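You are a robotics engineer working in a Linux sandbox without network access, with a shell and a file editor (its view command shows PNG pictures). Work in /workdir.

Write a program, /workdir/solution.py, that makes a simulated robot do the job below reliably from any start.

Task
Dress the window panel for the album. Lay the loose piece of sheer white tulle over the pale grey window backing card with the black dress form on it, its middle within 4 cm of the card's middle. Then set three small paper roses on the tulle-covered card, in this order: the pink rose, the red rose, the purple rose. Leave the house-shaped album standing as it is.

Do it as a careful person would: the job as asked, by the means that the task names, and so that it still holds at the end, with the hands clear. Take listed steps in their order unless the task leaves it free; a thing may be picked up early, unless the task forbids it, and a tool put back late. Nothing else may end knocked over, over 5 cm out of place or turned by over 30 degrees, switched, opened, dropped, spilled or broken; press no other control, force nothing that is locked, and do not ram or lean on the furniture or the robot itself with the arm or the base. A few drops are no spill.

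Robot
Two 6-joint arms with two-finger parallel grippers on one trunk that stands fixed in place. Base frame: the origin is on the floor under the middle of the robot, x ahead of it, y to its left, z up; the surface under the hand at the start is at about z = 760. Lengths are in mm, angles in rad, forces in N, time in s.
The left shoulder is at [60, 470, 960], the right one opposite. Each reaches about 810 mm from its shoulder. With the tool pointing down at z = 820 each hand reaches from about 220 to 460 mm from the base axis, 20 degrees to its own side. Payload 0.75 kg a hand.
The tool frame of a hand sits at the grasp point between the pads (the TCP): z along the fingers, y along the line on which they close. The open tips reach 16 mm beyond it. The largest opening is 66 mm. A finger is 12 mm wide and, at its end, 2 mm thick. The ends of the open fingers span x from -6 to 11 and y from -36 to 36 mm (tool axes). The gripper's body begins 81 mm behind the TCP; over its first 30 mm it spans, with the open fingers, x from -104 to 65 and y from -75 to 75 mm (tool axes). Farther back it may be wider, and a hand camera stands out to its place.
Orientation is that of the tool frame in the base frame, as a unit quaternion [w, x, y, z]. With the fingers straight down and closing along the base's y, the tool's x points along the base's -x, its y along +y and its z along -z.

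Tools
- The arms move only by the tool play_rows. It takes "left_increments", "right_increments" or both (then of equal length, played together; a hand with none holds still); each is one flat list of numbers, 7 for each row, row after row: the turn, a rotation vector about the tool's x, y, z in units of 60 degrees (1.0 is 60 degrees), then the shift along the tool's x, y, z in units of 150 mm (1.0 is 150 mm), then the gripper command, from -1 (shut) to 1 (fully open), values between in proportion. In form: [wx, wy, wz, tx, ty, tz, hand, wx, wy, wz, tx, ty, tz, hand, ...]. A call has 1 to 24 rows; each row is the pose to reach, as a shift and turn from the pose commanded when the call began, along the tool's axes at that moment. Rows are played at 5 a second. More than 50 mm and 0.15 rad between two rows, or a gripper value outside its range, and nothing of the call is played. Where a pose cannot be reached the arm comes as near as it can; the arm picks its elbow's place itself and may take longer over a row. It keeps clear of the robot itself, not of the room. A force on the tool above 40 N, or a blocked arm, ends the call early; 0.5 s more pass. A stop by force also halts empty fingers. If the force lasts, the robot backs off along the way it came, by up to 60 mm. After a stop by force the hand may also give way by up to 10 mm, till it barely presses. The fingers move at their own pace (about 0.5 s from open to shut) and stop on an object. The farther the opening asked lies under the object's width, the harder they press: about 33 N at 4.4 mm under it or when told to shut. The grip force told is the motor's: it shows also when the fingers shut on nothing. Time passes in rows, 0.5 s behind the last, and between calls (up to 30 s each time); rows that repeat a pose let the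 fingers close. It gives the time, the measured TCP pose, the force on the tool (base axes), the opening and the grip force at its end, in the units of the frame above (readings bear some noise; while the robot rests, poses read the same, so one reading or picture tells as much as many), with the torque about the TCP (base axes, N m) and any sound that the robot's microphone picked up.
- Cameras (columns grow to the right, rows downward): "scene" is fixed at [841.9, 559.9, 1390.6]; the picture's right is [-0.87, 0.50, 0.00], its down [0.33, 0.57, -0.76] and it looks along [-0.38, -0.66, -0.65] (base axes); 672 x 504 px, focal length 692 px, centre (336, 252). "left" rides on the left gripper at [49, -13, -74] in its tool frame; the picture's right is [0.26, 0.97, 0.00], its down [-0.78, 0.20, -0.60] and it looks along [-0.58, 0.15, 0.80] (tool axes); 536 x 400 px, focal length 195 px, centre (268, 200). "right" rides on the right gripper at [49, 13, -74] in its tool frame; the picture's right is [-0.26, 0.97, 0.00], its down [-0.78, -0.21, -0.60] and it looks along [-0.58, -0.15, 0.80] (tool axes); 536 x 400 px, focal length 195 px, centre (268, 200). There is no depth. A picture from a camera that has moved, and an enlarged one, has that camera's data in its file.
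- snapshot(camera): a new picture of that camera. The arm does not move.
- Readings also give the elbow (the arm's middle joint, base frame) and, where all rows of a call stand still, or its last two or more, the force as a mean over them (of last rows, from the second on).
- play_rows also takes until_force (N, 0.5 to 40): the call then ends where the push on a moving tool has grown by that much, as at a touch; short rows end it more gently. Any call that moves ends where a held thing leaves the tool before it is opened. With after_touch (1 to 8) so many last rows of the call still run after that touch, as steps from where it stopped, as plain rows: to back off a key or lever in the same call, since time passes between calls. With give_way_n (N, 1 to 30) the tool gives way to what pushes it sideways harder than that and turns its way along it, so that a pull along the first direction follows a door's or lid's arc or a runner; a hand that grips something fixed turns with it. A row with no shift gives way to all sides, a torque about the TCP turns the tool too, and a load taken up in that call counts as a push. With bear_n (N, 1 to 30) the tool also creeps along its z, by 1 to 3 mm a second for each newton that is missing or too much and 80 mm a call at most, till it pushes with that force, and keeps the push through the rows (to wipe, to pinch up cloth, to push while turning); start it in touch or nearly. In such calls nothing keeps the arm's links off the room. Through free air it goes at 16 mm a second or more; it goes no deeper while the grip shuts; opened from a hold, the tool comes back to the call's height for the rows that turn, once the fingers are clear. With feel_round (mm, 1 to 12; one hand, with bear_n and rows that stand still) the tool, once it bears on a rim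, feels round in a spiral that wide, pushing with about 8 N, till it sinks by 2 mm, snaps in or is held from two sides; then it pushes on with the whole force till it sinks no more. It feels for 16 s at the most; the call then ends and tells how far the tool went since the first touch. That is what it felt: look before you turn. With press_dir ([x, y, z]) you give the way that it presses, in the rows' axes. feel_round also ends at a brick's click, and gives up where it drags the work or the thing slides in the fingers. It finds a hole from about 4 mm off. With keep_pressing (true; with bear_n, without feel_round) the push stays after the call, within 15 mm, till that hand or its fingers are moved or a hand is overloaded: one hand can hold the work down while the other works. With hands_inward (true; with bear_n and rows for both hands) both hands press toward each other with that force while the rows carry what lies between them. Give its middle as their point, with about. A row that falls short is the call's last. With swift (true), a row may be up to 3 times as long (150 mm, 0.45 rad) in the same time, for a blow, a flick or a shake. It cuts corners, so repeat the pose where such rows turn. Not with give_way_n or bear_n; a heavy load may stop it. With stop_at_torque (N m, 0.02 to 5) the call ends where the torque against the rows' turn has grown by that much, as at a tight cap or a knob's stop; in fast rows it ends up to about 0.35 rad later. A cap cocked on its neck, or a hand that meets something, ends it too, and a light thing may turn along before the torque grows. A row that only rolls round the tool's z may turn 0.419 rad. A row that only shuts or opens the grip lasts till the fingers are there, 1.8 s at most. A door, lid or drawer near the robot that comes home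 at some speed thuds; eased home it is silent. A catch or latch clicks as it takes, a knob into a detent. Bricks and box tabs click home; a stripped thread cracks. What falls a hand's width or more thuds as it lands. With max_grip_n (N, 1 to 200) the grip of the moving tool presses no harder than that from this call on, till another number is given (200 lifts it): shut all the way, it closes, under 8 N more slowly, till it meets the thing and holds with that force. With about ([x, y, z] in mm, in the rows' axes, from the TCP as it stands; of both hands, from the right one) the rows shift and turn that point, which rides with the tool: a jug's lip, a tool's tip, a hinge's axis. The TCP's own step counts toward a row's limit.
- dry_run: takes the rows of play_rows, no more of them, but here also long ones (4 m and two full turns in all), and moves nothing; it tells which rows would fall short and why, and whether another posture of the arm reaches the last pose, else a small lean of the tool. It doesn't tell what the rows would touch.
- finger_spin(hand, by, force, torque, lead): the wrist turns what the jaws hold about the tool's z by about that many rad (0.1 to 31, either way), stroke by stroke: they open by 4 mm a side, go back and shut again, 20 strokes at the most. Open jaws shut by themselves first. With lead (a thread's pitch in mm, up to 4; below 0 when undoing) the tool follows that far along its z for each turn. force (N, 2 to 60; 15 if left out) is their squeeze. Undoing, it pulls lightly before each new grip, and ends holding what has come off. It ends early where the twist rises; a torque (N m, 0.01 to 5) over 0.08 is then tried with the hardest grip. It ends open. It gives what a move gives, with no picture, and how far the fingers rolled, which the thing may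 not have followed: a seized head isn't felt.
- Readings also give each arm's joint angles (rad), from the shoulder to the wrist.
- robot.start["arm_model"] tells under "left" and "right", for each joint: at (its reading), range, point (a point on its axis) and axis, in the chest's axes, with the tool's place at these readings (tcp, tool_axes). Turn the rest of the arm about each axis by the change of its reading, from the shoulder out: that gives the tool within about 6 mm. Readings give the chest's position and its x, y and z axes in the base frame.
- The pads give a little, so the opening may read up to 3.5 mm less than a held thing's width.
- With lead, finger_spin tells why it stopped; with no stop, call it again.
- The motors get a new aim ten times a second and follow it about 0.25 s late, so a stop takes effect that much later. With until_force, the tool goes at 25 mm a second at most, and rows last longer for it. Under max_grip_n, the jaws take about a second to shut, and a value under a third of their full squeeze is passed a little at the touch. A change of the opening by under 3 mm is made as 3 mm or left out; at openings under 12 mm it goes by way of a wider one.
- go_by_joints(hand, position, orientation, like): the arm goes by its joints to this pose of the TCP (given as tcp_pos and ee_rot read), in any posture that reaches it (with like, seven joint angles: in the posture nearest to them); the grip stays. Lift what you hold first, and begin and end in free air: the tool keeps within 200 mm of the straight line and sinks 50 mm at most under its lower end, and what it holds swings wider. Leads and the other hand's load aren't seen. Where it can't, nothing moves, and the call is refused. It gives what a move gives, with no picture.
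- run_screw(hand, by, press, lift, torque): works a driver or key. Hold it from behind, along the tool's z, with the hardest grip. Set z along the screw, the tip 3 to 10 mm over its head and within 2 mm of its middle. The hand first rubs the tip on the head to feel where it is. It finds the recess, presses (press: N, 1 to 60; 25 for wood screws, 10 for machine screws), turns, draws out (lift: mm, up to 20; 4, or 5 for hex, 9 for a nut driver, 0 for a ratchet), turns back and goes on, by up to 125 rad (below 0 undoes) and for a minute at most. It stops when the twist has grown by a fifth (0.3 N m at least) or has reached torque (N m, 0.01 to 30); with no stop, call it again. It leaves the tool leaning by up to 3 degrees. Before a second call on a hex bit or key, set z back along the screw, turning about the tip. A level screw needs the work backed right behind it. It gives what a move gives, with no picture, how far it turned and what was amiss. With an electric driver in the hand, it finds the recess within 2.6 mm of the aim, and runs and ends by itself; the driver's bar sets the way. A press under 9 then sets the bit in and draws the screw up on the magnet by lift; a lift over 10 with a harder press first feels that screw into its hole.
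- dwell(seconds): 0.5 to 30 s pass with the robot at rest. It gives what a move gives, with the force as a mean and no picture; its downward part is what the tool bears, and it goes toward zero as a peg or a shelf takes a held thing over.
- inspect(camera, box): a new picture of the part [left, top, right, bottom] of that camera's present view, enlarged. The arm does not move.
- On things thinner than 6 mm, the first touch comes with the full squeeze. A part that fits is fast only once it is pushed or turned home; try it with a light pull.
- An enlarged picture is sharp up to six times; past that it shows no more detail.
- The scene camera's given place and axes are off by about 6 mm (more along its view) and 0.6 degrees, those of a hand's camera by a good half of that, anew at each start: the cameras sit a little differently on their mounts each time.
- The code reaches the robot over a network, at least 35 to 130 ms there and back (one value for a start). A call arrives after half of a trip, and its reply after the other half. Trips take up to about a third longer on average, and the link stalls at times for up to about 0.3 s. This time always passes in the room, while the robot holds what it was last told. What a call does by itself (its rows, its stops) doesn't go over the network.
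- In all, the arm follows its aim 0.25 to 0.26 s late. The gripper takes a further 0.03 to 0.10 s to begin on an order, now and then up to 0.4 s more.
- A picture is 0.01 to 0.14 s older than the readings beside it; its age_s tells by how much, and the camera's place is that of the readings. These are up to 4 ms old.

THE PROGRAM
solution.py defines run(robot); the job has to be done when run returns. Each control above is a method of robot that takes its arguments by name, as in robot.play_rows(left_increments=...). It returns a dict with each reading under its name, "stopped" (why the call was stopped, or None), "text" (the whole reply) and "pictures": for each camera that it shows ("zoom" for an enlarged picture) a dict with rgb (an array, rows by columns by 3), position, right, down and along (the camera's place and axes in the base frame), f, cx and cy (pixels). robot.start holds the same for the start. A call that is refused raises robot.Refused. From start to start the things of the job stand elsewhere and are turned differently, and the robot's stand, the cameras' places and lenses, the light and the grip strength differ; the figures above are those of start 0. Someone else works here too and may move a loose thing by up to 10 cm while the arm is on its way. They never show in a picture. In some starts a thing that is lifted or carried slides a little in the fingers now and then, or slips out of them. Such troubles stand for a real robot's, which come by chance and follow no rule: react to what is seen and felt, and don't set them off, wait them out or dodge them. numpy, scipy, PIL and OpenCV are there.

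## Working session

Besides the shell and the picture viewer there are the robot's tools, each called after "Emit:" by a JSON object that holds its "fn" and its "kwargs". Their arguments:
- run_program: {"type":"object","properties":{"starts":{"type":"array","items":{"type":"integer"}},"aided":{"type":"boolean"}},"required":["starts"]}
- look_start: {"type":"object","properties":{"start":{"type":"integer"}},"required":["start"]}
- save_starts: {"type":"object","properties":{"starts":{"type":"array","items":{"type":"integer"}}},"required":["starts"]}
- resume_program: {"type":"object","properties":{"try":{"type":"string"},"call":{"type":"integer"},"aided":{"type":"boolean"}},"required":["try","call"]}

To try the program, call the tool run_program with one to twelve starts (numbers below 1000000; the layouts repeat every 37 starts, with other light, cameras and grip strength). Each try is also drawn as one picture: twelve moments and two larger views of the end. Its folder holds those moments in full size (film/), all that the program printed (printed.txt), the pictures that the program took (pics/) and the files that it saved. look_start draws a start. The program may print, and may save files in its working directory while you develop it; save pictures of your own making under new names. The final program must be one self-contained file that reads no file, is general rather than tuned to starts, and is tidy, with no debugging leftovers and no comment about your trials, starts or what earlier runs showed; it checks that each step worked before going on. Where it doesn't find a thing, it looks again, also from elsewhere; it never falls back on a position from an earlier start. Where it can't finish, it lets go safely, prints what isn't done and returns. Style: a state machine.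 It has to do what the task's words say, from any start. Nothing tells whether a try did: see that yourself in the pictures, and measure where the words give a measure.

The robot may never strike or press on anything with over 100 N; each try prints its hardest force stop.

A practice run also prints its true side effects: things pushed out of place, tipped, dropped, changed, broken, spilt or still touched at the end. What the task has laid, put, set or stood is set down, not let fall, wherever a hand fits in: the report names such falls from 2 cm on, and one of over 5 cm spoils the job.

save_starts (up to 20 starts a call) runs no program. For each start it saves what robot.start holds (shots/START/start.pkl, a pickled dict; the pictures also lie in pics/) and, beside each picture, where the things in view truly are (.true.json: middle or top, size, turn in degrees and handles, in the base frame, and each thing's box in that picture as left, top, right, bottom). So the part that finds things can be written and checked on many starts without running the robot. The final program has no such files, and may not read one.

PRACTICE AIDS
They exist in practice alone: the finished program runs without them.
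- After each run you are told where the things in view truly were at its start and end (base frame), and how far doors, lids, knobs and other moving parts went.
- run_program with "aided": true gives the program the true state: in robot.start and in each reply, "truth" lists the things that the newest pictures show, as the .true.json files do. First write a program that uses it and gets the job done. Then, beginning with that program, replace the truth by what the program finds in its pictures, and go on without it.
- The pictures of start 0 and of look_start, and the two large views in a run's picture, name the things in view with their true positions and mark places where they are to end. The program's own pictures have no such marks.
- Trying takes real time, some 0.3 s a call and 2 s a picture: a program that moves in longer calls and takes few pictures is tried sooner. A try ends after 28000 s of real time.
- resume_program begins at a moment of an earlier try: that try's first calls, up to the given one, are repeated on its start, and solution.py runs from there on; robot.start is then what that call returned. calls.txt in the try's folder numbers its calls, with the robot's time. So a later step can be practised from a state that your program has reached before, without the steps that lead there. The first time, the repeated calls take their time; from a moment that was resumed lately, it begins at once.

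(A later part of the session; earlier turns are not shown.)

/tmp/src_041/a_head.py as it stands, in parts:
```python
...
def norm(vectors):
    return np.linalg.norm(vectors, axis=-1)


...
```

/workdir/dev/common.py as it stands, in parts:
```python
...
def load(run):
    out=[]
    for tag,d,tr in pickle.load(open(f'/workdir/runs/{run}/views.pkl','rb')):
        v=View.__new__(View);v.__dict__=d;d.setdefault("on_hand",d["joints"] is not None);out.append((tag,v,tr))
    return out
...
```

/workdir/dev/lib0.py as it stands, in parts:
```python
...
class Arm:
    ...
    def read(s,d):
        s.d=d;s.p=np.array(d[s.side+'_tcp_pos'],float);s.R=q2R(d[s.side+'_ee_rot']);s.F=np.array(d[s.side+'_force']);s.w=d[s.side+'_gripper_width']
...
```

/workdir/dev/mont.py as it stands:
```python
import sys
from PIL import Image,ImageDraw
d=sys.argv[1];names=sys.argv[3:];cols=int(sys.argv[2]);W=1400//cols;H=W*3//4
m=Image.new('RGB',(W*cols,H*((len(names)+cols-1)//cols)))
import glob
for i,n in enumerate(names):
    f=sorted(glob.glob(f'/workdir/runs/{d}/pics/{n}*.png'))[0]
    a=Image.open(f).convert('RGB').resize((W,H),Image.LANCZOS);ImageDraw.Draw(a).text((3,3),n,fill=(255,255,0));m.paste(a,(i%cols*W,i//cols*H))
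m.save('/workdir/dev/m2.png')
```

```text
start 149: the program ran to its end; ended at 220 s after 146 calls; force stops 0; side effects: none; picture: runs/041_start149/film.png
truly, at the start (base frame, mm): tulle piece middle [304.0, -33.0, 763.0], its own corners [[258.0, 21.0, 760.0], [266.0, -86.0, 760.0], [348.0, -86.0, 760.0], [340.0, 21.0, 760.0]], 100% lying open; window backing top [467.0, -28.0, 763.0], turned -92.0 degrees; paper rose middle [395.0, 247.0, 764.0], turned 130.0 degrees; paper rose middle [576.0, 232.0, 764.0], turned 71.0 degrees; paper rose middle [411.0, 131.0, 764.0], turned 77.0 degrees; mini album middle [626.0, -254.0, 866.0], turned 63.0 degrees; large tulle bow knot middle [630.0, -310.0, 954.0], turned to -0.2 degrees (shut 0.0, open 188.0); large tulle bow middle [635.0, -318.0, 956.0], its own corners [[669.0, -271.0, 946.0], [631.0, -330.0, 978.0], [626.0, -346.0, 923.0], [606.0, -363.0, 932.0]], 32% lying open; dotted album page middle [624.0, -254.0, 850.0], turned to 2.7 degrees (shut 0.0, open 255.0); craft mat top [527.0, -118.0, 761.0], turned -90.0 degrees; small tulle bow middle [686.0, -243.0, 969.0], its own corners [[680.0, -267.0, 995.0], [689.0, -249.0, 999.0], [703.0, -229.0, 994.0], [674.0, -276.0, 987.0]], 23% lying open; small tulle bow knot middle [682.0, -240.0, 954.0], turned to -0.1 degrees (shut 0.0, open 188.0); flowered album page middle [639.0, -264.0, 850.0], turned to 9.6 degrees (shut 0.0, open 255.0); window backing middle [467.0, -28.0, 762.0], turned -90.0 degrees; striped album page middle [641.0, -270.0, 847.0], turned to 8.5 degrees (shut 0.0, open 255.0); album cover middle [669.0, -285.0, 860.0], turned to 24.8 degrees (shut 0.0, open 255.0)
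truly, at the end (base frame, mm): tulle piece middle [477.0, -25.0, 766.0], its own corners [[424.0, 21.0, 764.0], [453.0, -83.0, 763.0], [522.0, -73.0, 766.0], [506.0, 31.0, 765.0]], 96% lying open; window backing top [467.0, -28.0, 763.0], turned -92.0 degrees; paper rose middle [455.0, -5.0, 767.0], turned -148.0 degrees; paper rose middle [456.0, -25.0, 767.0], turned 54.0 degrees; paper rose middle [464.0, -58.0, 768.0], turned 101.0 degrees; mini album middle [626.0, -254.0, 866.0], turned 63.0 degrees; large tulle bow middle [635.0, -318.0, 956.0], its own corners [[669.0, -271.0, 946.0], [631.0, -330.0, 978.0], [626.0, -346.0, 923.0], [606.0, -363.0, 932.0]], 32% lying open; large tulle bow knot middle [630.0, -310.0, 954.0], turned to -0.2 degrees (shut 0.0, open 188.0); window frame middle [554.0, 555.0, 761.0], turned -93.0 degrees; dotted album page middle [624.0, -254.0, 850.0], turned to 2.7 degrees (shut 0.0, open 255.0); flowered album page middle [639.0, -264.0, 850.0], turned to 9.6 degrees (shut 0.0, open 255.0); striped album page middle [641.0, -270.0, 847.0], turned to 8.5 degrees (shut 0.0, open 255.0); powdered tag middle [538.0, 715.0, 761.0], turned -4.0 degrees; small tulle bow middle [686.0, -243.0, 969.0], its own corners [[680.0, -267.0, 995.0], [689.0, -249.0, 999.0], [703.0, -229.0, 994.0], [674.0, -276.0, 987.0]], 23% lying open; album cover middle [669.0, -285.0, 860.0], turned to 24.8 degrees (shut 0.0, open 255.0); small tulle bow knot middle [682.0, -240.0, 954.0], turned to -0.1 degrees (shut 0.0, open 188.0)
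truly, parts that move: large tulle bow knot turns from 0 (shut) to 188 (open) degrees: -0.2 at the start, -0.2 to -0.2 on the way, -0.2 at the end; dotted album page turns from 0 (shut) to 255 (open) degrees: 2.7 at the start, 2.7 to 2.7 on the way, 2.7 at the end; small tulle bow knot turns from 0 (shut) to 188 (open) degrees: -0.1 at the start, -0.1 to -0.1 on the way, -0.1 at the end; flowered album page turns from 0 (shut) to 255 (open) degrees: 9.6 at the start, 9.6 to 9.6 on the way, 9.6 at the end; striped album page turns from 0 (shut) to 255 (open) degrees: 8.5 at the start, 8.5 to 8.5 on the way, 8.5 at the end; album cover turns from 0 (shut) to 255 (open) degrees: 24.8 at the start, 24.8 to 24.8 on the way, 24.8 at the end; desk lamp head turns from 0 (shut) to 50 (open) degrees: 0 at the start, 0 to 0 on the way, 0 at the end

start 150: the program ran to its end; ended at 380 s after 277 calls; force stops 0; side effects: none; picture: runs/041_start150/film.png
truly, at the start (base frame, mm): tulle piece middle [203.0, 298.0, 763.0], its own corners [[132.0, 303.0, 760.0], [214.0, 234.0, 760.0], [272.0, 291.0, 760.0], [190.0, 361.0, 760.0]], 100% lying open; window backing top [315.0, 416.0, 763.0], turned -47.0 degrees; paper rose middle [81.0, 730.0, 764.0], turned 35.0 degrees; mini album middle [606.0, 344.0, 866.0], turned 34.0 degrees; window backing middle [315.0, 416.0, 762.0], turned -45.0 degrees; craft mat top [421.0, 395.0, 761.0], turned -45.0 degrees; large tulle bow middle [583.0, 284.0, 955.0], its own corners [[635.0, 309.0, 946.0], [574.0, 275.0, 977.0], [561.0, 265.0, 923.0], [536.0, 259.0, 932.0]], 33% lying open; dotted album page middle [604.0, 345.0, 850.0], turned to 2.7 degrees (shut 0.0, open 255.0); flowered album page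 middle [612.0, 329.0, 850.0], turned to 9.6 degrees (shut 0.0, open 255.0); striped album page middle [611.0, 323.0, 847.0], turned to 8.5 degrees (shut 0.0, open 255.0); card tag middle [429.0, 719.0, 761.0], turned -42.0 degrees; small tulle bow middle [663.0, 325.0, 969.0], its own corners [[647.0, 306.0, 995.0], [664.0, 318.0, 998.0], [686.0, 329.0, 994.0], [637.0, 302.0, 987.0]], 23% lying open; small tulle bow knot middle [662.0, 330.0, 954.0], turned to -0.5 degrees (shut 0.0, open 188.0); album cover middle [628.0, 297.0, 860.0], turned to 24.8 degrees (shut 0.0, open 255.0); card tag middle [373.0, 769.0, 761.0], turned -47.0 degrees; glue bottle middle [558.0, 738.0, 855.0], turned -32.0 degrees
truly, at the end (base frame, mm): tulle piece middle [203.0, 298.0, 763.0], its own corners [[132.0, 303.0, 760.0], [214.0, 234.0, 760.0], [272.0, 291.0, 760.0], [190.0, 361.0, 760.0]], 100% lying open; window backing top [315.0, 416.0, 763.0], turned -47.0 degrees; paper rose middle [81.0, 730.0, 764.0], turned 35.0 degrees; mini album middle [606.0, 344.0, 866.0], turned 34.0 degrees; window backing middle [315.0, 416.0, 762.0], turned -45.0 degrees; craft mat top [421.0, 395.0, 761.0], turned -45.0 degrees; large tulle bow middle [583.0, 284.0, 955.0], its own corners [[635.0, 309.0, 946.0], [574.0, 275.0, 977.0], [561.0, 265.0, 923.0], [536.0, 259.0, 932.0]], 33% lying open; dotted album page middle [604.0, 345.0, 850.0], turned to 2.7 degrees (shut 0.0, open 255.0); small tulle bow middle [663.0, 325.0, 969.0], its own corners [[647.0, 306.0, 995.0], [664.0, 318.0, 998.0], [686.0, 329.0, 994.0], [637.0, 302.0, 987.0]], 23% lying open; flowered album page middle [612.0, 329.0, 850.0], turned to 9.6 degrees (shut 0.0, open 255.0); striped album page middle [611.0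, 323.0, 847.0], turned to 8.5 degrees (shut 0.0, open 255.0); album cover middle [628.0, 297.0, 860.0], turned to 24.8 degrees (shut 0.0, open 255.0); card tag middle [429.0, 719.0, 761.0], turned -42.0 degrees; glue bottle middle [558.0, 738.0, 855.0], turned -32.0 degrees; card tag middle [373.0, 769.0, 761.0], turned -47.0 degrees; desk caddy middle [535.0, 782.0, 865.0], turned -32.0 degrees
truly, parts that move: dotted album page turns from 0 (shut) to 255 (open) degrees: 2.7 at the start, 2.7 to 2.7 on the way, 2.7 at the end; flowered album page turns from 0 (shut) to 255 (open) degrees: 9.6 at the start, 9.6 to 9.6 on the way, 9.6 at the end; striped album page turns from 0 (shut) to 255 (open) degrees: 8.5 at the start, 8.5 to 8.5 on the way, 8.5 at the end; small tulle bow knot turns from 0 (shut) to 188 (open) degrees: -0.5 at the start, -0.5 to -0.5 on the way, -0.5 at the end; album cover turns from 0 (shut) to 255 (open) degrees: 24.8 at the start, 24.8 to 24.8 on the way, 24.8 at the end; large tulle bow knot turns from 0 (shut) to 188 (open) degrees: -0.7 at the start, -0.7 to -0.7 on the way, -0.7 at the end; desk lamp head turns from 0 (shut) to 50 (open) degrees: 0 at the start, 0 to 0 on the way, 0 at the end; tool case lid turns from 0 (shut) to 108 (open) degrees: -0 at the start, -0 to -0 on the way, -0 at the end
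Not done: lay the tulle, set the pink rose, set the red rose, set the purple rose (the step 'search tulle' keeps failing).

start 151: the program ran to its end; ended at 226 s after 149 calls; force stops 0; side effects: none; picture: runs/041_start151/film.png
truly, at the start (base frame, mm): tulle piece middle [304.0, 17.0, 763.0], its own corners [[258.0, 71.0, 760.0], [266.0, -36.0, 760.0], [348.0, -36.0, 760.0], [340.0, 71.0, 760.0]], 100% lying open; window backing top [467.0, 22.0, 763.0], turned -92.0 degrees; paper rose middle [472.0, 304.0, 764.0], turned -159.0 degrees; paper rose middle [607.0, 309.0, 764.0], turned -89.0 degrees; paper rose middle [406.0, 295.0, 764.0], turned 49.0 degrees; mini album middle [632.0, -172.0, 866.0], turned 58.0 degrees; craft mat top [527.0, -68.0, 761.0], turned -90.0 degrees; window backing middle [467.0, 22.0, 762.0], turned -90.0 degrees; large tulle bow knot middle [630.0, -228.0, 954.0], turned to -0.2 degrees (shut 0.0, open 188.0); dotted album page middle [630.0, -172.0, 850.0], turned to 2.7 degrees (shut 0.0, open 255.0); large tulle bow middle [634.0, -237.0, 956.0], its own corners [[673.0, -193.0, 946.0], [629.0, -248.0, 978.0], [622.0, -263.0, 923.0], [601.0, -278.0, 932.0]], 33% lying open; flowered album page middle [643.0, -183.0, 850.0], turned to 9.6 degrees (shut 0.0, open 255.0); striped album page middle [645.0, -189.0, 847.0], turned to 8.5 degrees (shut 0.0, open 255.0); small tulle bow knot middle [689.0, -164.0, 954.0], turned to -0.1 degrees (shut 0.0, open 188.0); small tulle bow middle [692.0, -166.0, 969.0], its own corners [[684.0, -190.0, 995.0], [695.0, -173.0, 999.0], [711.0, -154.0, 994.0], [677.0, -198.0, 987.0]], 23% lying open; album cover middle [671.0, -207.0, 860.0], turned to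 24.8 degrees (shut 0.0, open 255.0)
truly, at the end (base frame, mm): tulle piece middle [477.0, 21.0, 766.0], its own corners [[436.0, 78.0, 764.0], [440.0, -30.0, 763.0], [509.0, -36.0, 767.0], [518.0, 68.0, 764.0]], 98% lying open; window backing top [467.0, 22.0, 763.0], turned -92.0 degrees; paper rose middle [458.0, 49.0, 768.0], turned -134.0 degrees; paper rose middle [459.0, 20.0, 768.0], turned -120.0 degrees; paper rose middle [452.0, -9.0, 767.0], turned 150.0 degrees; mini album middle [632.0, -172.0, 866.0], turned 58.0 degrees; large tulle bow middle [634.0, -237.0, 956.0], its own corners [[673.0, -193.0, 946.0], [629.0, -248.0, 978.0], [622.0, -263.0, 923.0], [601.0, -278.0, 932.0]], 33% lying open; large tulle bow knot middle [630.0, -228.0, 954.0], turned to -0.2 degrees (shut 0.0, open 188.0)
truly, parts that move: large tulle bow knot turns from 0 (shut) to 188 (open) degrees: -0.2 at the start, -0.2 to -0.2 on the way, -0.2 at the end; dotted album page turns from 0 (shut) to 255 (open) degrees: 2.7 at the start, 2.7 to 2.7 on the way, 2.7 at the end; flowered album page turns from 0 (shut) to 255 (open) degrees: 9.6 at the start, 9.6 to 9.6 on the way, 9.6 at the end; striped album page turns from 0 (shut) to 255 (open) degrees: 8.5 at the start, 8.4 to 8.5 on the way, 8.4 at the end; small tulle bow knot turns from 0 (shut) to 188 (open) degrees: -0.1 at the start, -0.1 to -0.1 on the way, -0.1 at the end; album cover turns from 0 (shut) to 255 (open) degrees: 24.8 at the start, 24.8 to 24.8 on the way, 24.8 at the end; desk lamp head turns from 0 (shut) to 50 (open) degrees: 0 at the start, 0 to 0 on the way, 0 at the end

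start 152: the program ran to its end; ended at 232 s after 150 calls; force stops 0; side effects: none; picture: runs/041_start152/film.png
truly, at the start (base frame, mm): tulle piece middle [304.0, 17.0, 763.0], its own corners [[258.0, 71.0, 760.0], [266.0, -36.0, 760.0], [348.0, -36.0, 760.0], [340.0, 71.0, 760.0]], 100% lying open; window backing top [467.0, 22.0, 763.0], turned -92.0 degrees; paper rose middle [388.0, 286.0, 764.0], turned 136.0 degrees; paper rose middle [573.0, 373.0, 764.0], turned -46.0 degrees; paper rose middle [296.0, 250.0, 764.0], turned -98.0 degrees; mini album middle [630.0, -195.0, 866.0], turned 53.0 degrees; window backing middle [467.0, 22.0, 762.0], turned -90.0 degrees; craft mat top [527.0, -68.0, 761.0], turned -90.0 degrees; large tulle bow knot middle [623.0, -251.0, 954.0], turned to -0.2 degrees (shut 0.0, open 188.0); large tulle bow middle [627.0, -260.0, 956.0], its own corners [[669.0, -219.0, 946.0], [621.0, -271.0, 978.0], [613.0, -285.0, 923.0], [590.0, -298.0, 932.0]], 32% lying open; dotted album page middle [628.0, -195.0, 850.0], turned to 2.8 degrees (shut 0.0, open 255.0); flowered album page middle [640.0, -207.0, 850.0], turned to 9.6 degrees (shut 0.0, open 255.0); striped album page middle [642.0, -214.0, 847.0], turned to 8.5 degrees (shut 0.0, open 255.0); small tulle bow knot middle [688.0, -192.0, 954.0], turned to -0.0 degrees (shut 0.0, open 188.0); small tulle bow middle [690.0, -195.0, 969.0], its own corners [[681.0, -218.0, 995.0], [693.0, -201.0, 999.0], [710.0, -184.0, 994.0], [673.0, -225.0, 987.0]], 24% lying open; album cover middle [666.0, -233.0, 860.0], turned to 24.8 degrees (shut 0.0, open 255.0)
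truly, at the end (base frame, mm): tulle piece middle [475.0, 29.0, 766.0], its own corners [[438.0, 89.0, 764.0], [433.0, -19.0, 763.0], [505.0, -30.0, 774.0], [519.0, 73.0, 762.0]], 100% lying open; window backing top [467.0, 22.0, 763.0], turned -92.0 degrees; paper rose middle [462.0, 53.0, 768.0], turned -130.0 degrees; paper rose middle [454.0, 28.0, 767.0], turned -93.0 degrees; paper rose middle [449.0, -1.0, 767.0], turned 4.0 degrees; mini album middle [630.0, -195.0, 866.0], turned 53.0 degrees; large tulle bow middle [627.0, -260.0, 956.0], its own corners [[669.0, -219.0, 946.0], [621.0, -271.0, 978.0], [613.0, -285.0, 923.0], [590.0, -298.0, 932.0]], 32% lying open
truly, parts that move: large tulle bow knot turns from 0 (shut) to 188 (open) degrees: -0.2 at the start, -0.2 to -0.2 on the way, -0.2 at the end; dotted album page turns from 0 (shut) to 255 (open) degrees: 2.8 at the start, 2.7 to 2.8 on the way, 2.7 at the end; flowered album page turns from 0 (shut) to 255 (open) degrees: 9.6 at the start, 9.6 to 9.6 on the way, 9.6 at the end; striped album page turns from 0 (shut) to 255 (open) degrees: 8.5 at the start, 8.4 to 8.5 on the way, 8.4 at the end; small tulle bow knot turns from 0 (shut) to 188 (open) degrees: -0 at the start, -0 to -0 on the way, -0 at the end; album cover turns from 0 (shut) to 255 (open) degrees: 24.8 at the start, 24.8 to 24.8 on the way, 24.8 at the end; desk lamp head turns from 0 (shut) to 50 (open) degrees: 0 at the start, 0 to 0 on the way, 0 at the end

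start 153: the program ran to its end; ended at 228 s after 154 calls; force stops 0; side effects: none; picture: runs/041_start153/film.png
truly, at the start (base frame, mm): tulle piece middle [304.0, -33.0, 763.0], its own corners [[258.0, 21.0, 760.0], [266.0, -86.0, 760.0], [348.0, -86.0, 760.0], [340.0, 21.0, 760.0]], 100% lying open; window backing top [467.0, -28.0, 763.0], turned -92.0 degrees; paper rose middle [438.0, 252.0, 764.0], turned -155.0 degrees; paper rose middle [513.0, 131.0, 764.0], turned -1.0 degrees; paper rose middle [254.0, 207.0, 764.0], turned 13.0 degrees; mini album middle [567.0, -279.0, 866.0], turned -63.0 degrees; large tulle bow middle [510.0, -249.0, 956.0], its own corners [[529.0, -304.0, 946.0], [503.0, -238.0, 978.0], [494.0, -225.0, 923.0], [491.0, -199.0, 932.0]], 33% lying open; large tulle bow knot middle [520.0, -249.0, 954.0], turned to -0.1 degrees (shut 0.0, open 188.0); album cover middle [517.0, -295.0, 860.0], turned to 24.8 degrees (shut 0.0, open 255.0); small tulle bow middle [542.0, -333.0, 969.0], its own corners [[525.0, -315.0, 995.0], [535.0, -333.0, 999.0], [543.0, -356.0, 994.0], [522.0, -305.0, 987.0]], 23% lying open; small tulle bow knot middle [546.0, -332.0, 954.0], turned to -0.1 degrees (shut 0.0, open 188.0); striped album page middle [546.0, -281.0, 847.0], turned to 8.5 degrees (shut 0.0, open 255.0); flowered album page middle [552.0, -283.0, 850.0], turned to 9.6 degrees (shut 0.0, open 255.0); dotted album page middle [569.0, -277.0, 850.0], turned to 2.7 degrees (shut 0.0, open 255.0); craft mat top [527.0, -118.0, 761.0], turned -90.0 degrees; window backing middle [467.0, -28.0, 762.0], turned -90.0 degrees
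truly, at the end (base frame, mm): tulle piece middle [463.0, -29.0, 766.0], its own corners [[417.0, 25.0, 764.0], [427.0, -82.0, 763.0], [503.0, -82.0, 767.0], [499.0, 22.0, 764.0]], 100% lying open; window backing top [467.0, -28.0, 763.0], turned -92.0 degrees; paper rose middle [445.0, 1.0, 768.0], turned -164.0 degrees; paper rose middle [451.0, -30.0, 768.0], turned -7.0 degrees; paper rose middle [457.0, -60.0, 769.0], turned 129.0 degrees; mini album middle [567.0, -279.0, 866.0], turned -63.0 degrees; small tulle bow middle [542.0, -333.0, 969.0], its own corners [[525.0, -314.0, 995.0], [535.0, -333.0, 999.0], [543.0, -356.0, 994.0], [522.0, -304.0, 987.0]], 23% lying open; small tulle bow knot middle [546.0, -332.0, 954.0], turned to -0.1 degrees (shut 0.0, open 188.0); large tulle bow middle [510.0, -248.0, 956.0], its own corners [[529.0, -303.0, 946.0], [503.0, -238.0, 978.0], [494.0, -225.0, 923.0], [491.0, -198.0, 932.0]], 33% lying open; large tulle bow knot middle [520.0, -249.0, 954.0], turned to -0.2 degrees (shut 0.0, open 188.0); album cover middle [517.0, -295.0, 860.0], turned to 24.8 degrees (shut 0.0, open 255.0); striped album page middle [546.0, -281.0, 847.0], turned to 8.4 degrees (shut 0.0, open 255.0); flowered album page middle [552.0, -283.0, 850.0], turned to 9.6 degrees (shut 0.0, open 255.0); dotted album page middle [569.0, -277.0, 850.0], turned to 2.7 degrees (shut 0.0, open 255.0); card tag middle [530.0, -240.0, 825.0], turned -73.0 degrees
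truly, parts that move: large tulle bow knot turns from 0 (shut) to 188 (open) degrees: -0.1 at the start, -0.2 to -0.1 on the way, -0.2 at the end; album cover turns from 0 (shut) to 255 (open) degrees: 24.8 at the start, 24.8 to 24.8 on the way, 24.8 at the end; small tulle bow knot turns from 0 (shut) to 188 (open) degrees: -0.1 at the start, -0.1 to -0.1 on the way, -0.1 at the end; striped album page turns from 0 (shut) to 255 (open) degrees: 8.5 at the start, 8.4 to 8.5 on the way, 8.4 at the end; flowered album page turns from 0 (shut) to 255 (open) degrees: 9.6 at the start, 9.6 to 9.6 on the way, 9.6 at the end; dotted album page turns from 0 (shut) to 255 (open) degrees: 2.7 at the start, 2.7 to 2.7 on the way, 2.7 at the end; striped photo flap turns from 0 (shut) to 165 (open) degrees: 0 at the start, 0 to 0 on the way, 0 at the end

start 154: the program ran to its end; ended at 246 s after 154 calls; force stops 0; side effects: none; picture: runs/041_start154/film.png
truly, at the start (base frame, mm): tulle piece middle [304.0, -83.0, 763.0], its own corners [[258.0, -29.0, 760.0], [266.0, -136.0, 760.0], [348.0, -136.0, 760.0], [340.0, -29.0, 760.0]], 100% lying open; window backing top [467.0, -78.0, 763.0], turned -92.0 degrees; paper rose middle [407.0, 132.0, 764.0], turned -179.0 degrees; paper rose middle [625.0, 90.0, 764.0], turned 178.0 degrees; paper rose middle [409.0, 279.0, 764.0], turned -130.0 degrees; mini album middle [606.0, -212.0, 866.0], turned 180.0 degrees; small tulle bow middle [569.0, -164.0, 969.0], its own corners [[594.0, -158.0, 995.0], [573.0, -158.0, 999.0], [549.0, -155.0, 994.0], [604.0, -160.0, 987.0]], 23% lying open; album twine middle [502.0, -198.0, 861.0]; large tulle bow knot middle [654.0, -184.0, 954.0], turned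 to -0.1 degrees (shut 0.0, open 188.0); dotted album page middle [607.0, -214.0, 850.0], turned to 2.8 degrees (shut 0.0, open 255.0); flowered album page middle [610.0, -196.0, 850.0], turned to 9.6 degrees (shut 0.0, open 255.0); large tulle bow middle [659.0, -175.0, 956.0], its own corners [[602.0, -166.0, 946.0], [672.0, -174.0, 978.0], [688.0, -171.0, 923.0], [712.0, -181.0, 932.0]], 33% lying open; striped album page middle [614.0, -192.0, 847.0], turned to 8.5 degrees (shut 0.0, open 255.0); album cover middle [614.0, -160.0, 860.0], turned to 24.8 degrees (shut 0.0, open 255.0); craft mat top [527.0, -168.0, 761.0], turned -90.0 degrees; window backing middle [467.0, -78.0, 762.0], turned -90.0 degrees
truly, at the end (base frame, mm): tulle piece middle [476.0, -72.0, 766.0], its own corners [[421.0, -27.0, 764.0], [452.0, -130.0, 763.0], [520.0, -120.0, 764.0], [503.0, -15.0, 762.0]], 100% lying open; window backing top [467.0, -78.0, 763.0], turned -92.0 degrees; paper rose middle [451.0, -53.0, 768.0], turned -159.0 degrees; paper rose middle [458.0, -82.0, 768.0], turned 157.0 degrees; paper rose middle [457.0, -108.0, 767.0], turned -33.0 degrees; mini album middle [606.0, -212.0, 866.0], turned 180.0 degrees; album twine middle [502.0, -198.0, 861.0]; small tulle bow middle [569.0, -164.0, 969.0], its own corners [[594.0, -158.0, 995.0], [573.0, -158.0, 999.0], [549.0, -155.0, 994.0], [604.0, -160.0, 987.0]], 23% lying open; striped photo flap middle [564.0, -207.0, 826.0], turned to 0.0 degrees (shut 0.0, open 165.0); dotted album page middle [607.0, -214.0, 850.0], turned to 2.7 degrees (shut 0.0, open 255.0); flowered album page middle [610.0, -196.0, 850.0], turned to 9.6 degrees (shut 0.0, open 255.0); striped album page middle [614.0, -192.0, 847.0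], turned to 8.4 degrees (shut 0.0, open 255.0)
truly, parts that move: large tulle bow knot turns from 0 (shut) to 188 (open) degrees: -0.1 at the start, -0.1 to -0.1 on the way, -0.1 at the end; dotted album page turns from 0 (shut) to 255 (open) degrees: 2.8 at the start, 2.7 to 2.8 on the way, 2.7 at the end; flowered album page turns from 0 (shut) to 255 (open) degrees: 9.6 at the start, 9.6 to 9.6 on the way, 9.6 at the end; striped album page turns from 0 (shut) to 255 (open) degrees: 8.5 at the start, 8.4 to 8.5 on the way, 8.4 at the end; album cover turns from 0 (shut) to 255 (open) degrees: 24.8 at the start, 24.8 to 24.8 on the way, 24.8 at the end; striped photo flap turns from 0 (shut) to 165 (open) degrees: 0 at the start, 0 to 0 on the way, 0 at the end; small tulle bow knot turns from 0 (shut) to 188 (open) degrees: -0 at the start, -0 to -0 on the way, -0 at the end; desk lamp head turns from 0 (shut) to 50 (open) degrees: 0 at the start, 0 to 0 on the way, 0 at the end
```

View /workdir/runs/041_start150/film.png

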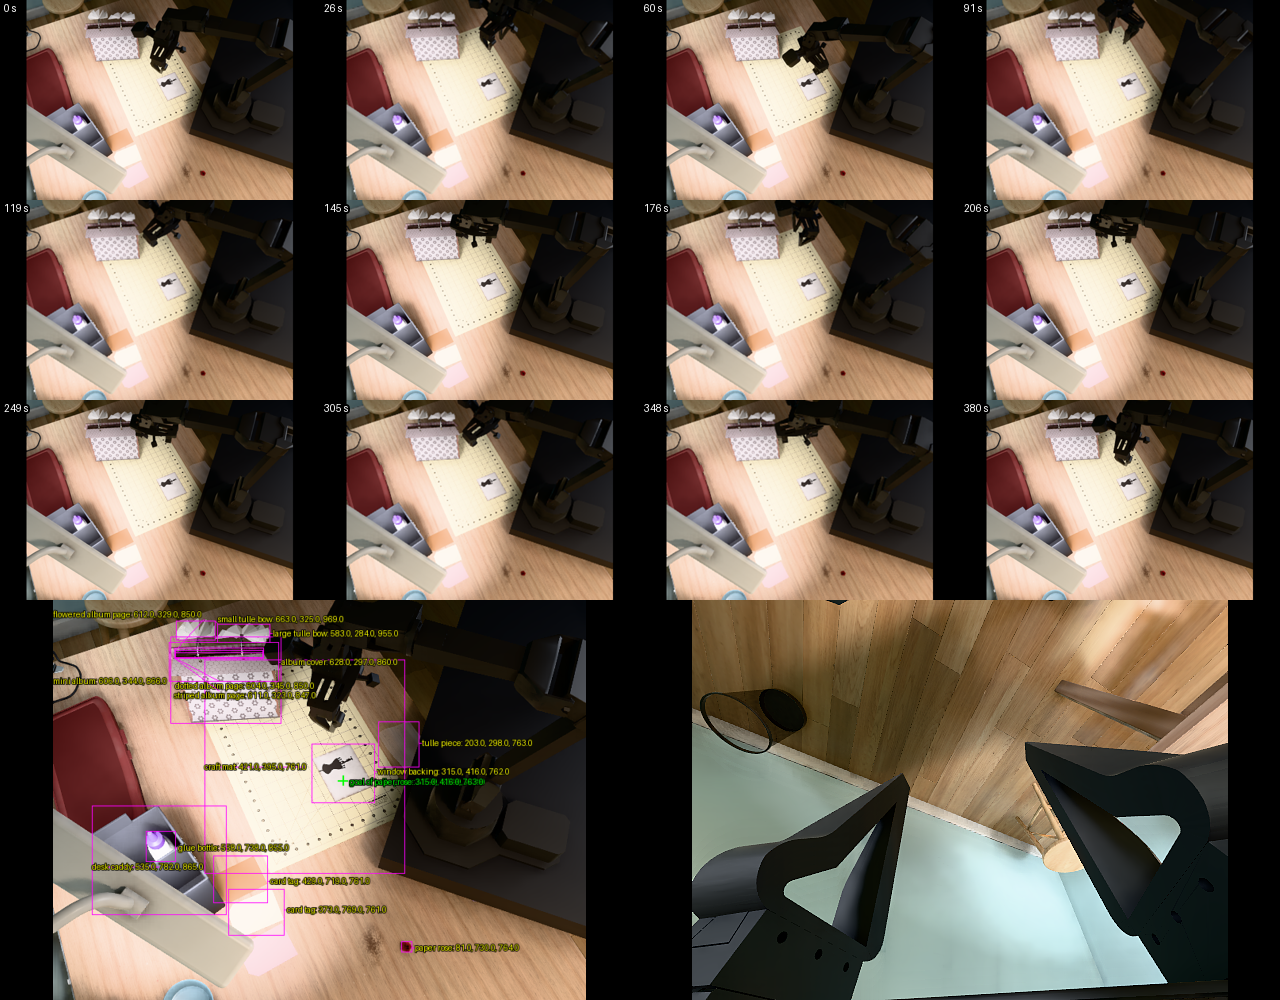

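```bash
cd /workdir && cat > dev/order.py <<'EOF'
import sys,glob,json,numpy as np
from PIL import Image,ImageDraw
rows=[]
for d in sorted(glob.glob(f'/workdir/runs/{sys.argv[1]}')):
    if open(d+'/printed.txt').read().strip():continue
    fs=[f for f in sorted(glob.glob(d+'/pics/*.png')) if f.endswith(('left.png','right.png'))]
    cam=lambda f:json.load(open(f[:-4]+'.json'))
    p0=np.array(cam(fs[-1])['position'])
    same=[f for f in fs if np.linalg.norm(np.array(cam(f)['position'])-p0)<12]
    rows.append((d[-3:],same))
W,H=175,150
m=Image.new('RGB',(W*8,H*((len(rows)+1)//2)))
for i,(n,fs) in enumerate(rows):
    print(n,len(fs),end='; ')
    for j,f in enumerate(fs[-4:]):
        a=Image.open(f).convert('RGB').crop((178,0,353,150));ImageDraw.Draw(a).text((2,2),n,fill=(0,0,255));m.paste(a,((i%2*4+j)*W,i//2*H))
m.save('/workdir/dev/m1.png')
EOF
python dev/order.py '041*'
```

```text
133 5; 144 6; 145 6; 146 5; 147 5; 148 6; 149 5; 151 5; 152 5; 153 5; 154 6; 
```

View /workdir/dev/m1.png

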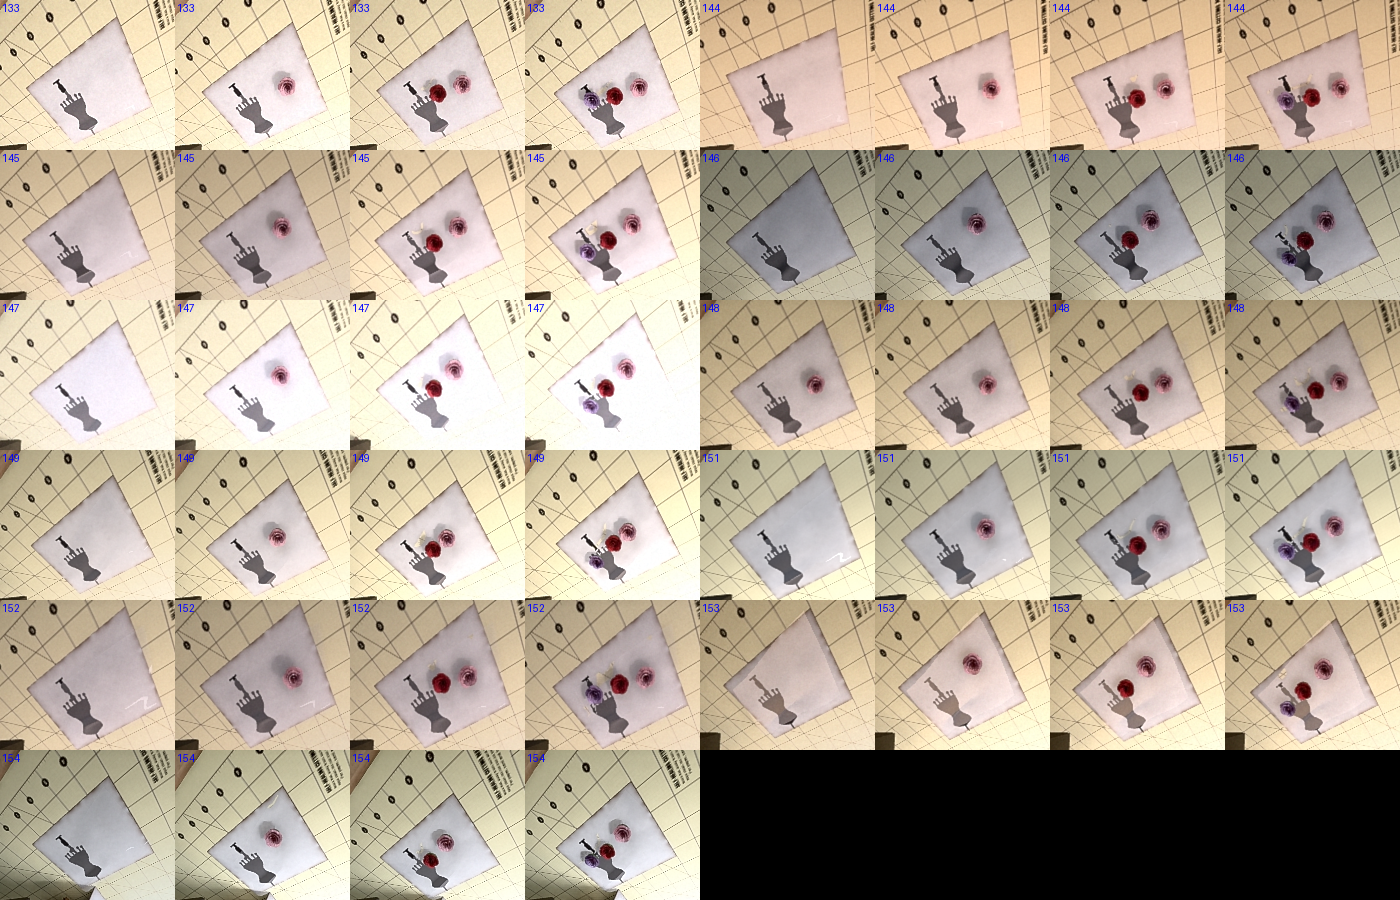

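```bash
cd /workdir && ls runs/041_start148 && sed -n 88,140p runs/041_start148/calls.txt | cut -c1-170; ls runs/041_start148/pics | grep png | tail -32 | tr '\n' ' '
```

```text
calls.txt
film
film.png
pics
printed.txt
solution.py
88 138.5 s play_rows
89 139.5 s play_rows
90 140.4 s play_rows
91 141.4 s play_rows
92 142.3 s play_rows
93 144.6 s play_rows
94 146.5 s play_rows
95 148.5 s play_rows
96 149.9 s play_rows
97 149.9 s snapshot
98 150.0 s inspect
99 153.3 s play_rows
100 156.1 s play_rows
101 156.1 s snapshot
102 157.7 s play_rows
103 157.8 s snapshot
104 159.2 s play_rows
105 160.2 s play_rows
106 161.2 s play_rows
107 162.1 s play_rows
108 163.1 s play_rows
109 165.5 s play_rows
110 166.7 s play_rows
111 168.2 s play_rows
112 171.6 s play_rows
113 173.0 s play_rows
114 174.3 s play_rows
115 176.3 s play_rows
116 177.7 s play_rows
117 177.7 s snapshot
118 177.8 s inspect
119 181.0 s play_rows
120 183.2 s play_rows
121 183.2 s snapshot
122 184.9 s play_rows
123 184.9 s snapshot
124 186.3 s play_rows
125 187.3 s play_rows
126 188.3 s play_rows
127 189.2 s play_rows
128 190.2 s play_rows
129 192.8 s play_rows
130 193.9 s play_rows
131 195.5 s play_rows
132 197.7 s play_rows
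133 198.8 s play_rows
134 199.8 s play_rows
135 200.8 s play_rows
136 201.7 s play_rows
137 202.7 s play_rows
138 203.7 s play_rows
139 205.7 s play_rows
140 207.7 s play_rows
032_left.png 034_left.png 037_left.png 038_zoom.png 039_scene.png 041_left.png 042_zoom.png 046_left.png 047_zoom.png 061_left.png 062_zoom.png 077_left.png 078_zoom.png 079_scene.png 081_left.png 084_left.png 087_left.png 090_left.png 116_left.png 117_zoom.png 120_left.png 122_left.png 139_left.png 140_zoom.png 143_left.png 145_left.png 168_left.png 169_zoom.png 172_left.png 174_left.png 196_left.png 198_zoom.png 
```

```bash
cd /workdir && python dev/mont.py 041_start148 4 116 117 120 122 139 140 143 145 168 169 196 198
```

```text
(no output)
```

View /workdir/dev/m2.png

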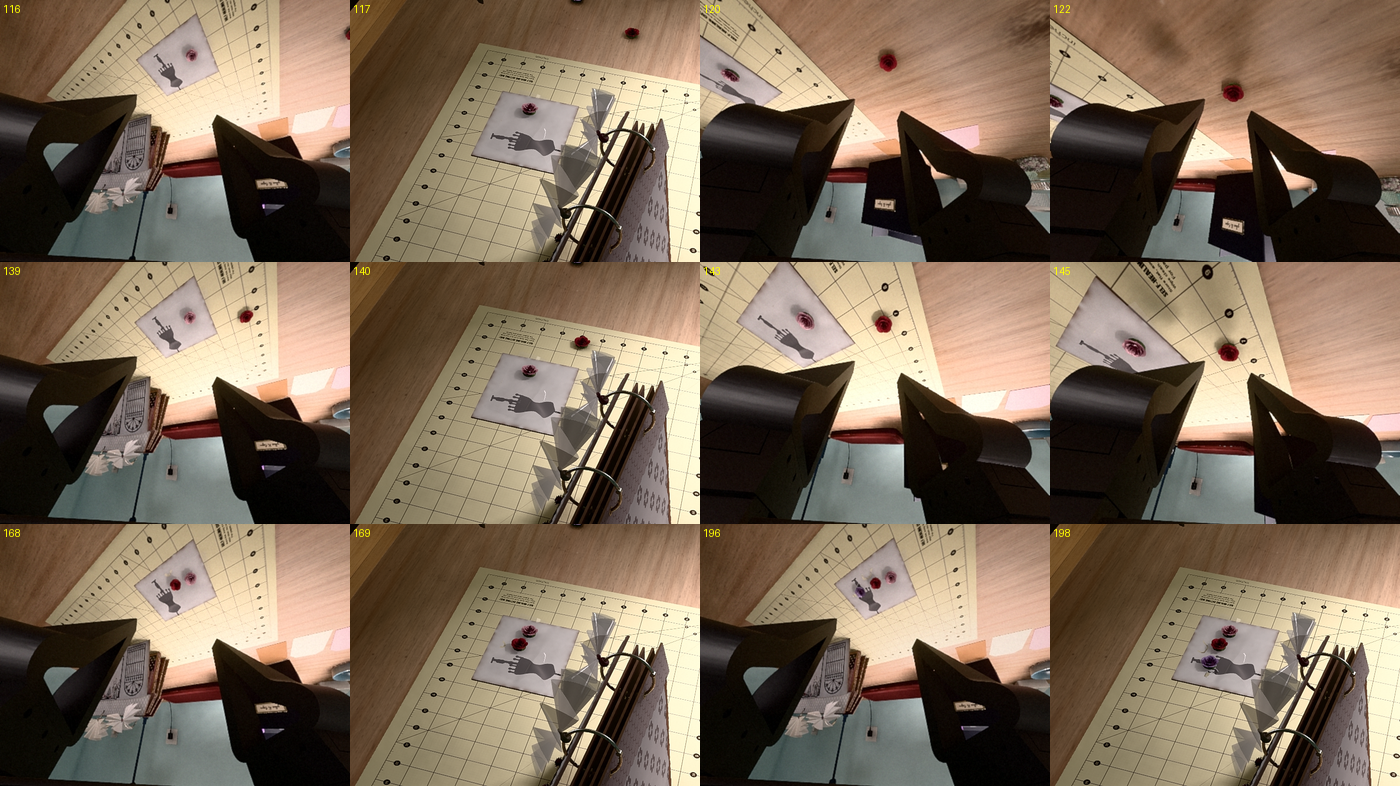

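```bash
cd /workdir && cmp solution.py /tmp/solution_041.py && cat > dev/seq.py <<'EOF'
import sys,glob,json,numpy as np
for d in sorted(glob.glob(f'/workdir/runs/{sys.argv[1]}')):
    fs=sorted(glob.glob(d+'/pics/*.json'))[3:]
    P=[np.array(json.load(open(f))['position']) for f in fs]
    hand=[p for f,p in zip(fs,P) if f.endswith(('left.json','right.json'))]
    s=''.join('z' if 'zoom' in f[-10:] else 'S' if 'scene' in f[-11:] else 'C' if np.linalg.norm(p-hand[-1])<12 else 'H' if p[2]>1050 else 'h' if p[2]>900 else '.' for f,p in zip(fs,P))
    print(d[-3:],s[:110])
EOF
python dev/seq.py '041*'
```

```text
133 SHHHHHHHHzhhh.CSh..CSHHh.C..C..C
144 SHHHHHHHHzChhhCzShz.z.zCzSHH..Czh.Cz..Cz
145 SHHHHHHHHzChh.CzShz.z.zCzSHH..Cz..Cz..Cz
146 SHHHHHHHHzhhh.CzShz.z.zCzSHHh.Czh.Cz..Cz
147 SHHHHHHHHzhhh.CzShz.z.zCzSHh...Czh.Cz..Cz
148 SHHHHHHHHzhhhhCzShz.z.zCzSHHh.Cz..Cz..Czh.Cz
149 SHHHHHHHHzhhhhCzShz.z.zCzSHH..Cz..Cz..Cz
150 SHHHHHHHHzhhhhhzShzHHHHHHShzHHHHHHShzHHHHHHSCzHHHHHHShzHHHHHHShzHHHHHHShzHHHHHHShzHHHHHHShzHHHHHHShzHHHHHHShzH
151 SHHHHHHHHzhhhhCzShz.z.zCzSHHh.h.Cz..Cz..Cz
152 SHHHHHHHHzhhhhCzShz.z.zCzSHH..Czh.Cz..Cz
153 SHHHHHHHHzhhhhCzShz.z.zCzSHHh.h.Czh.Cz..Cz
154 SHHHHHHHHzChh.CzShz.z.zCzSHH..Cz..Cz..Cz
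```

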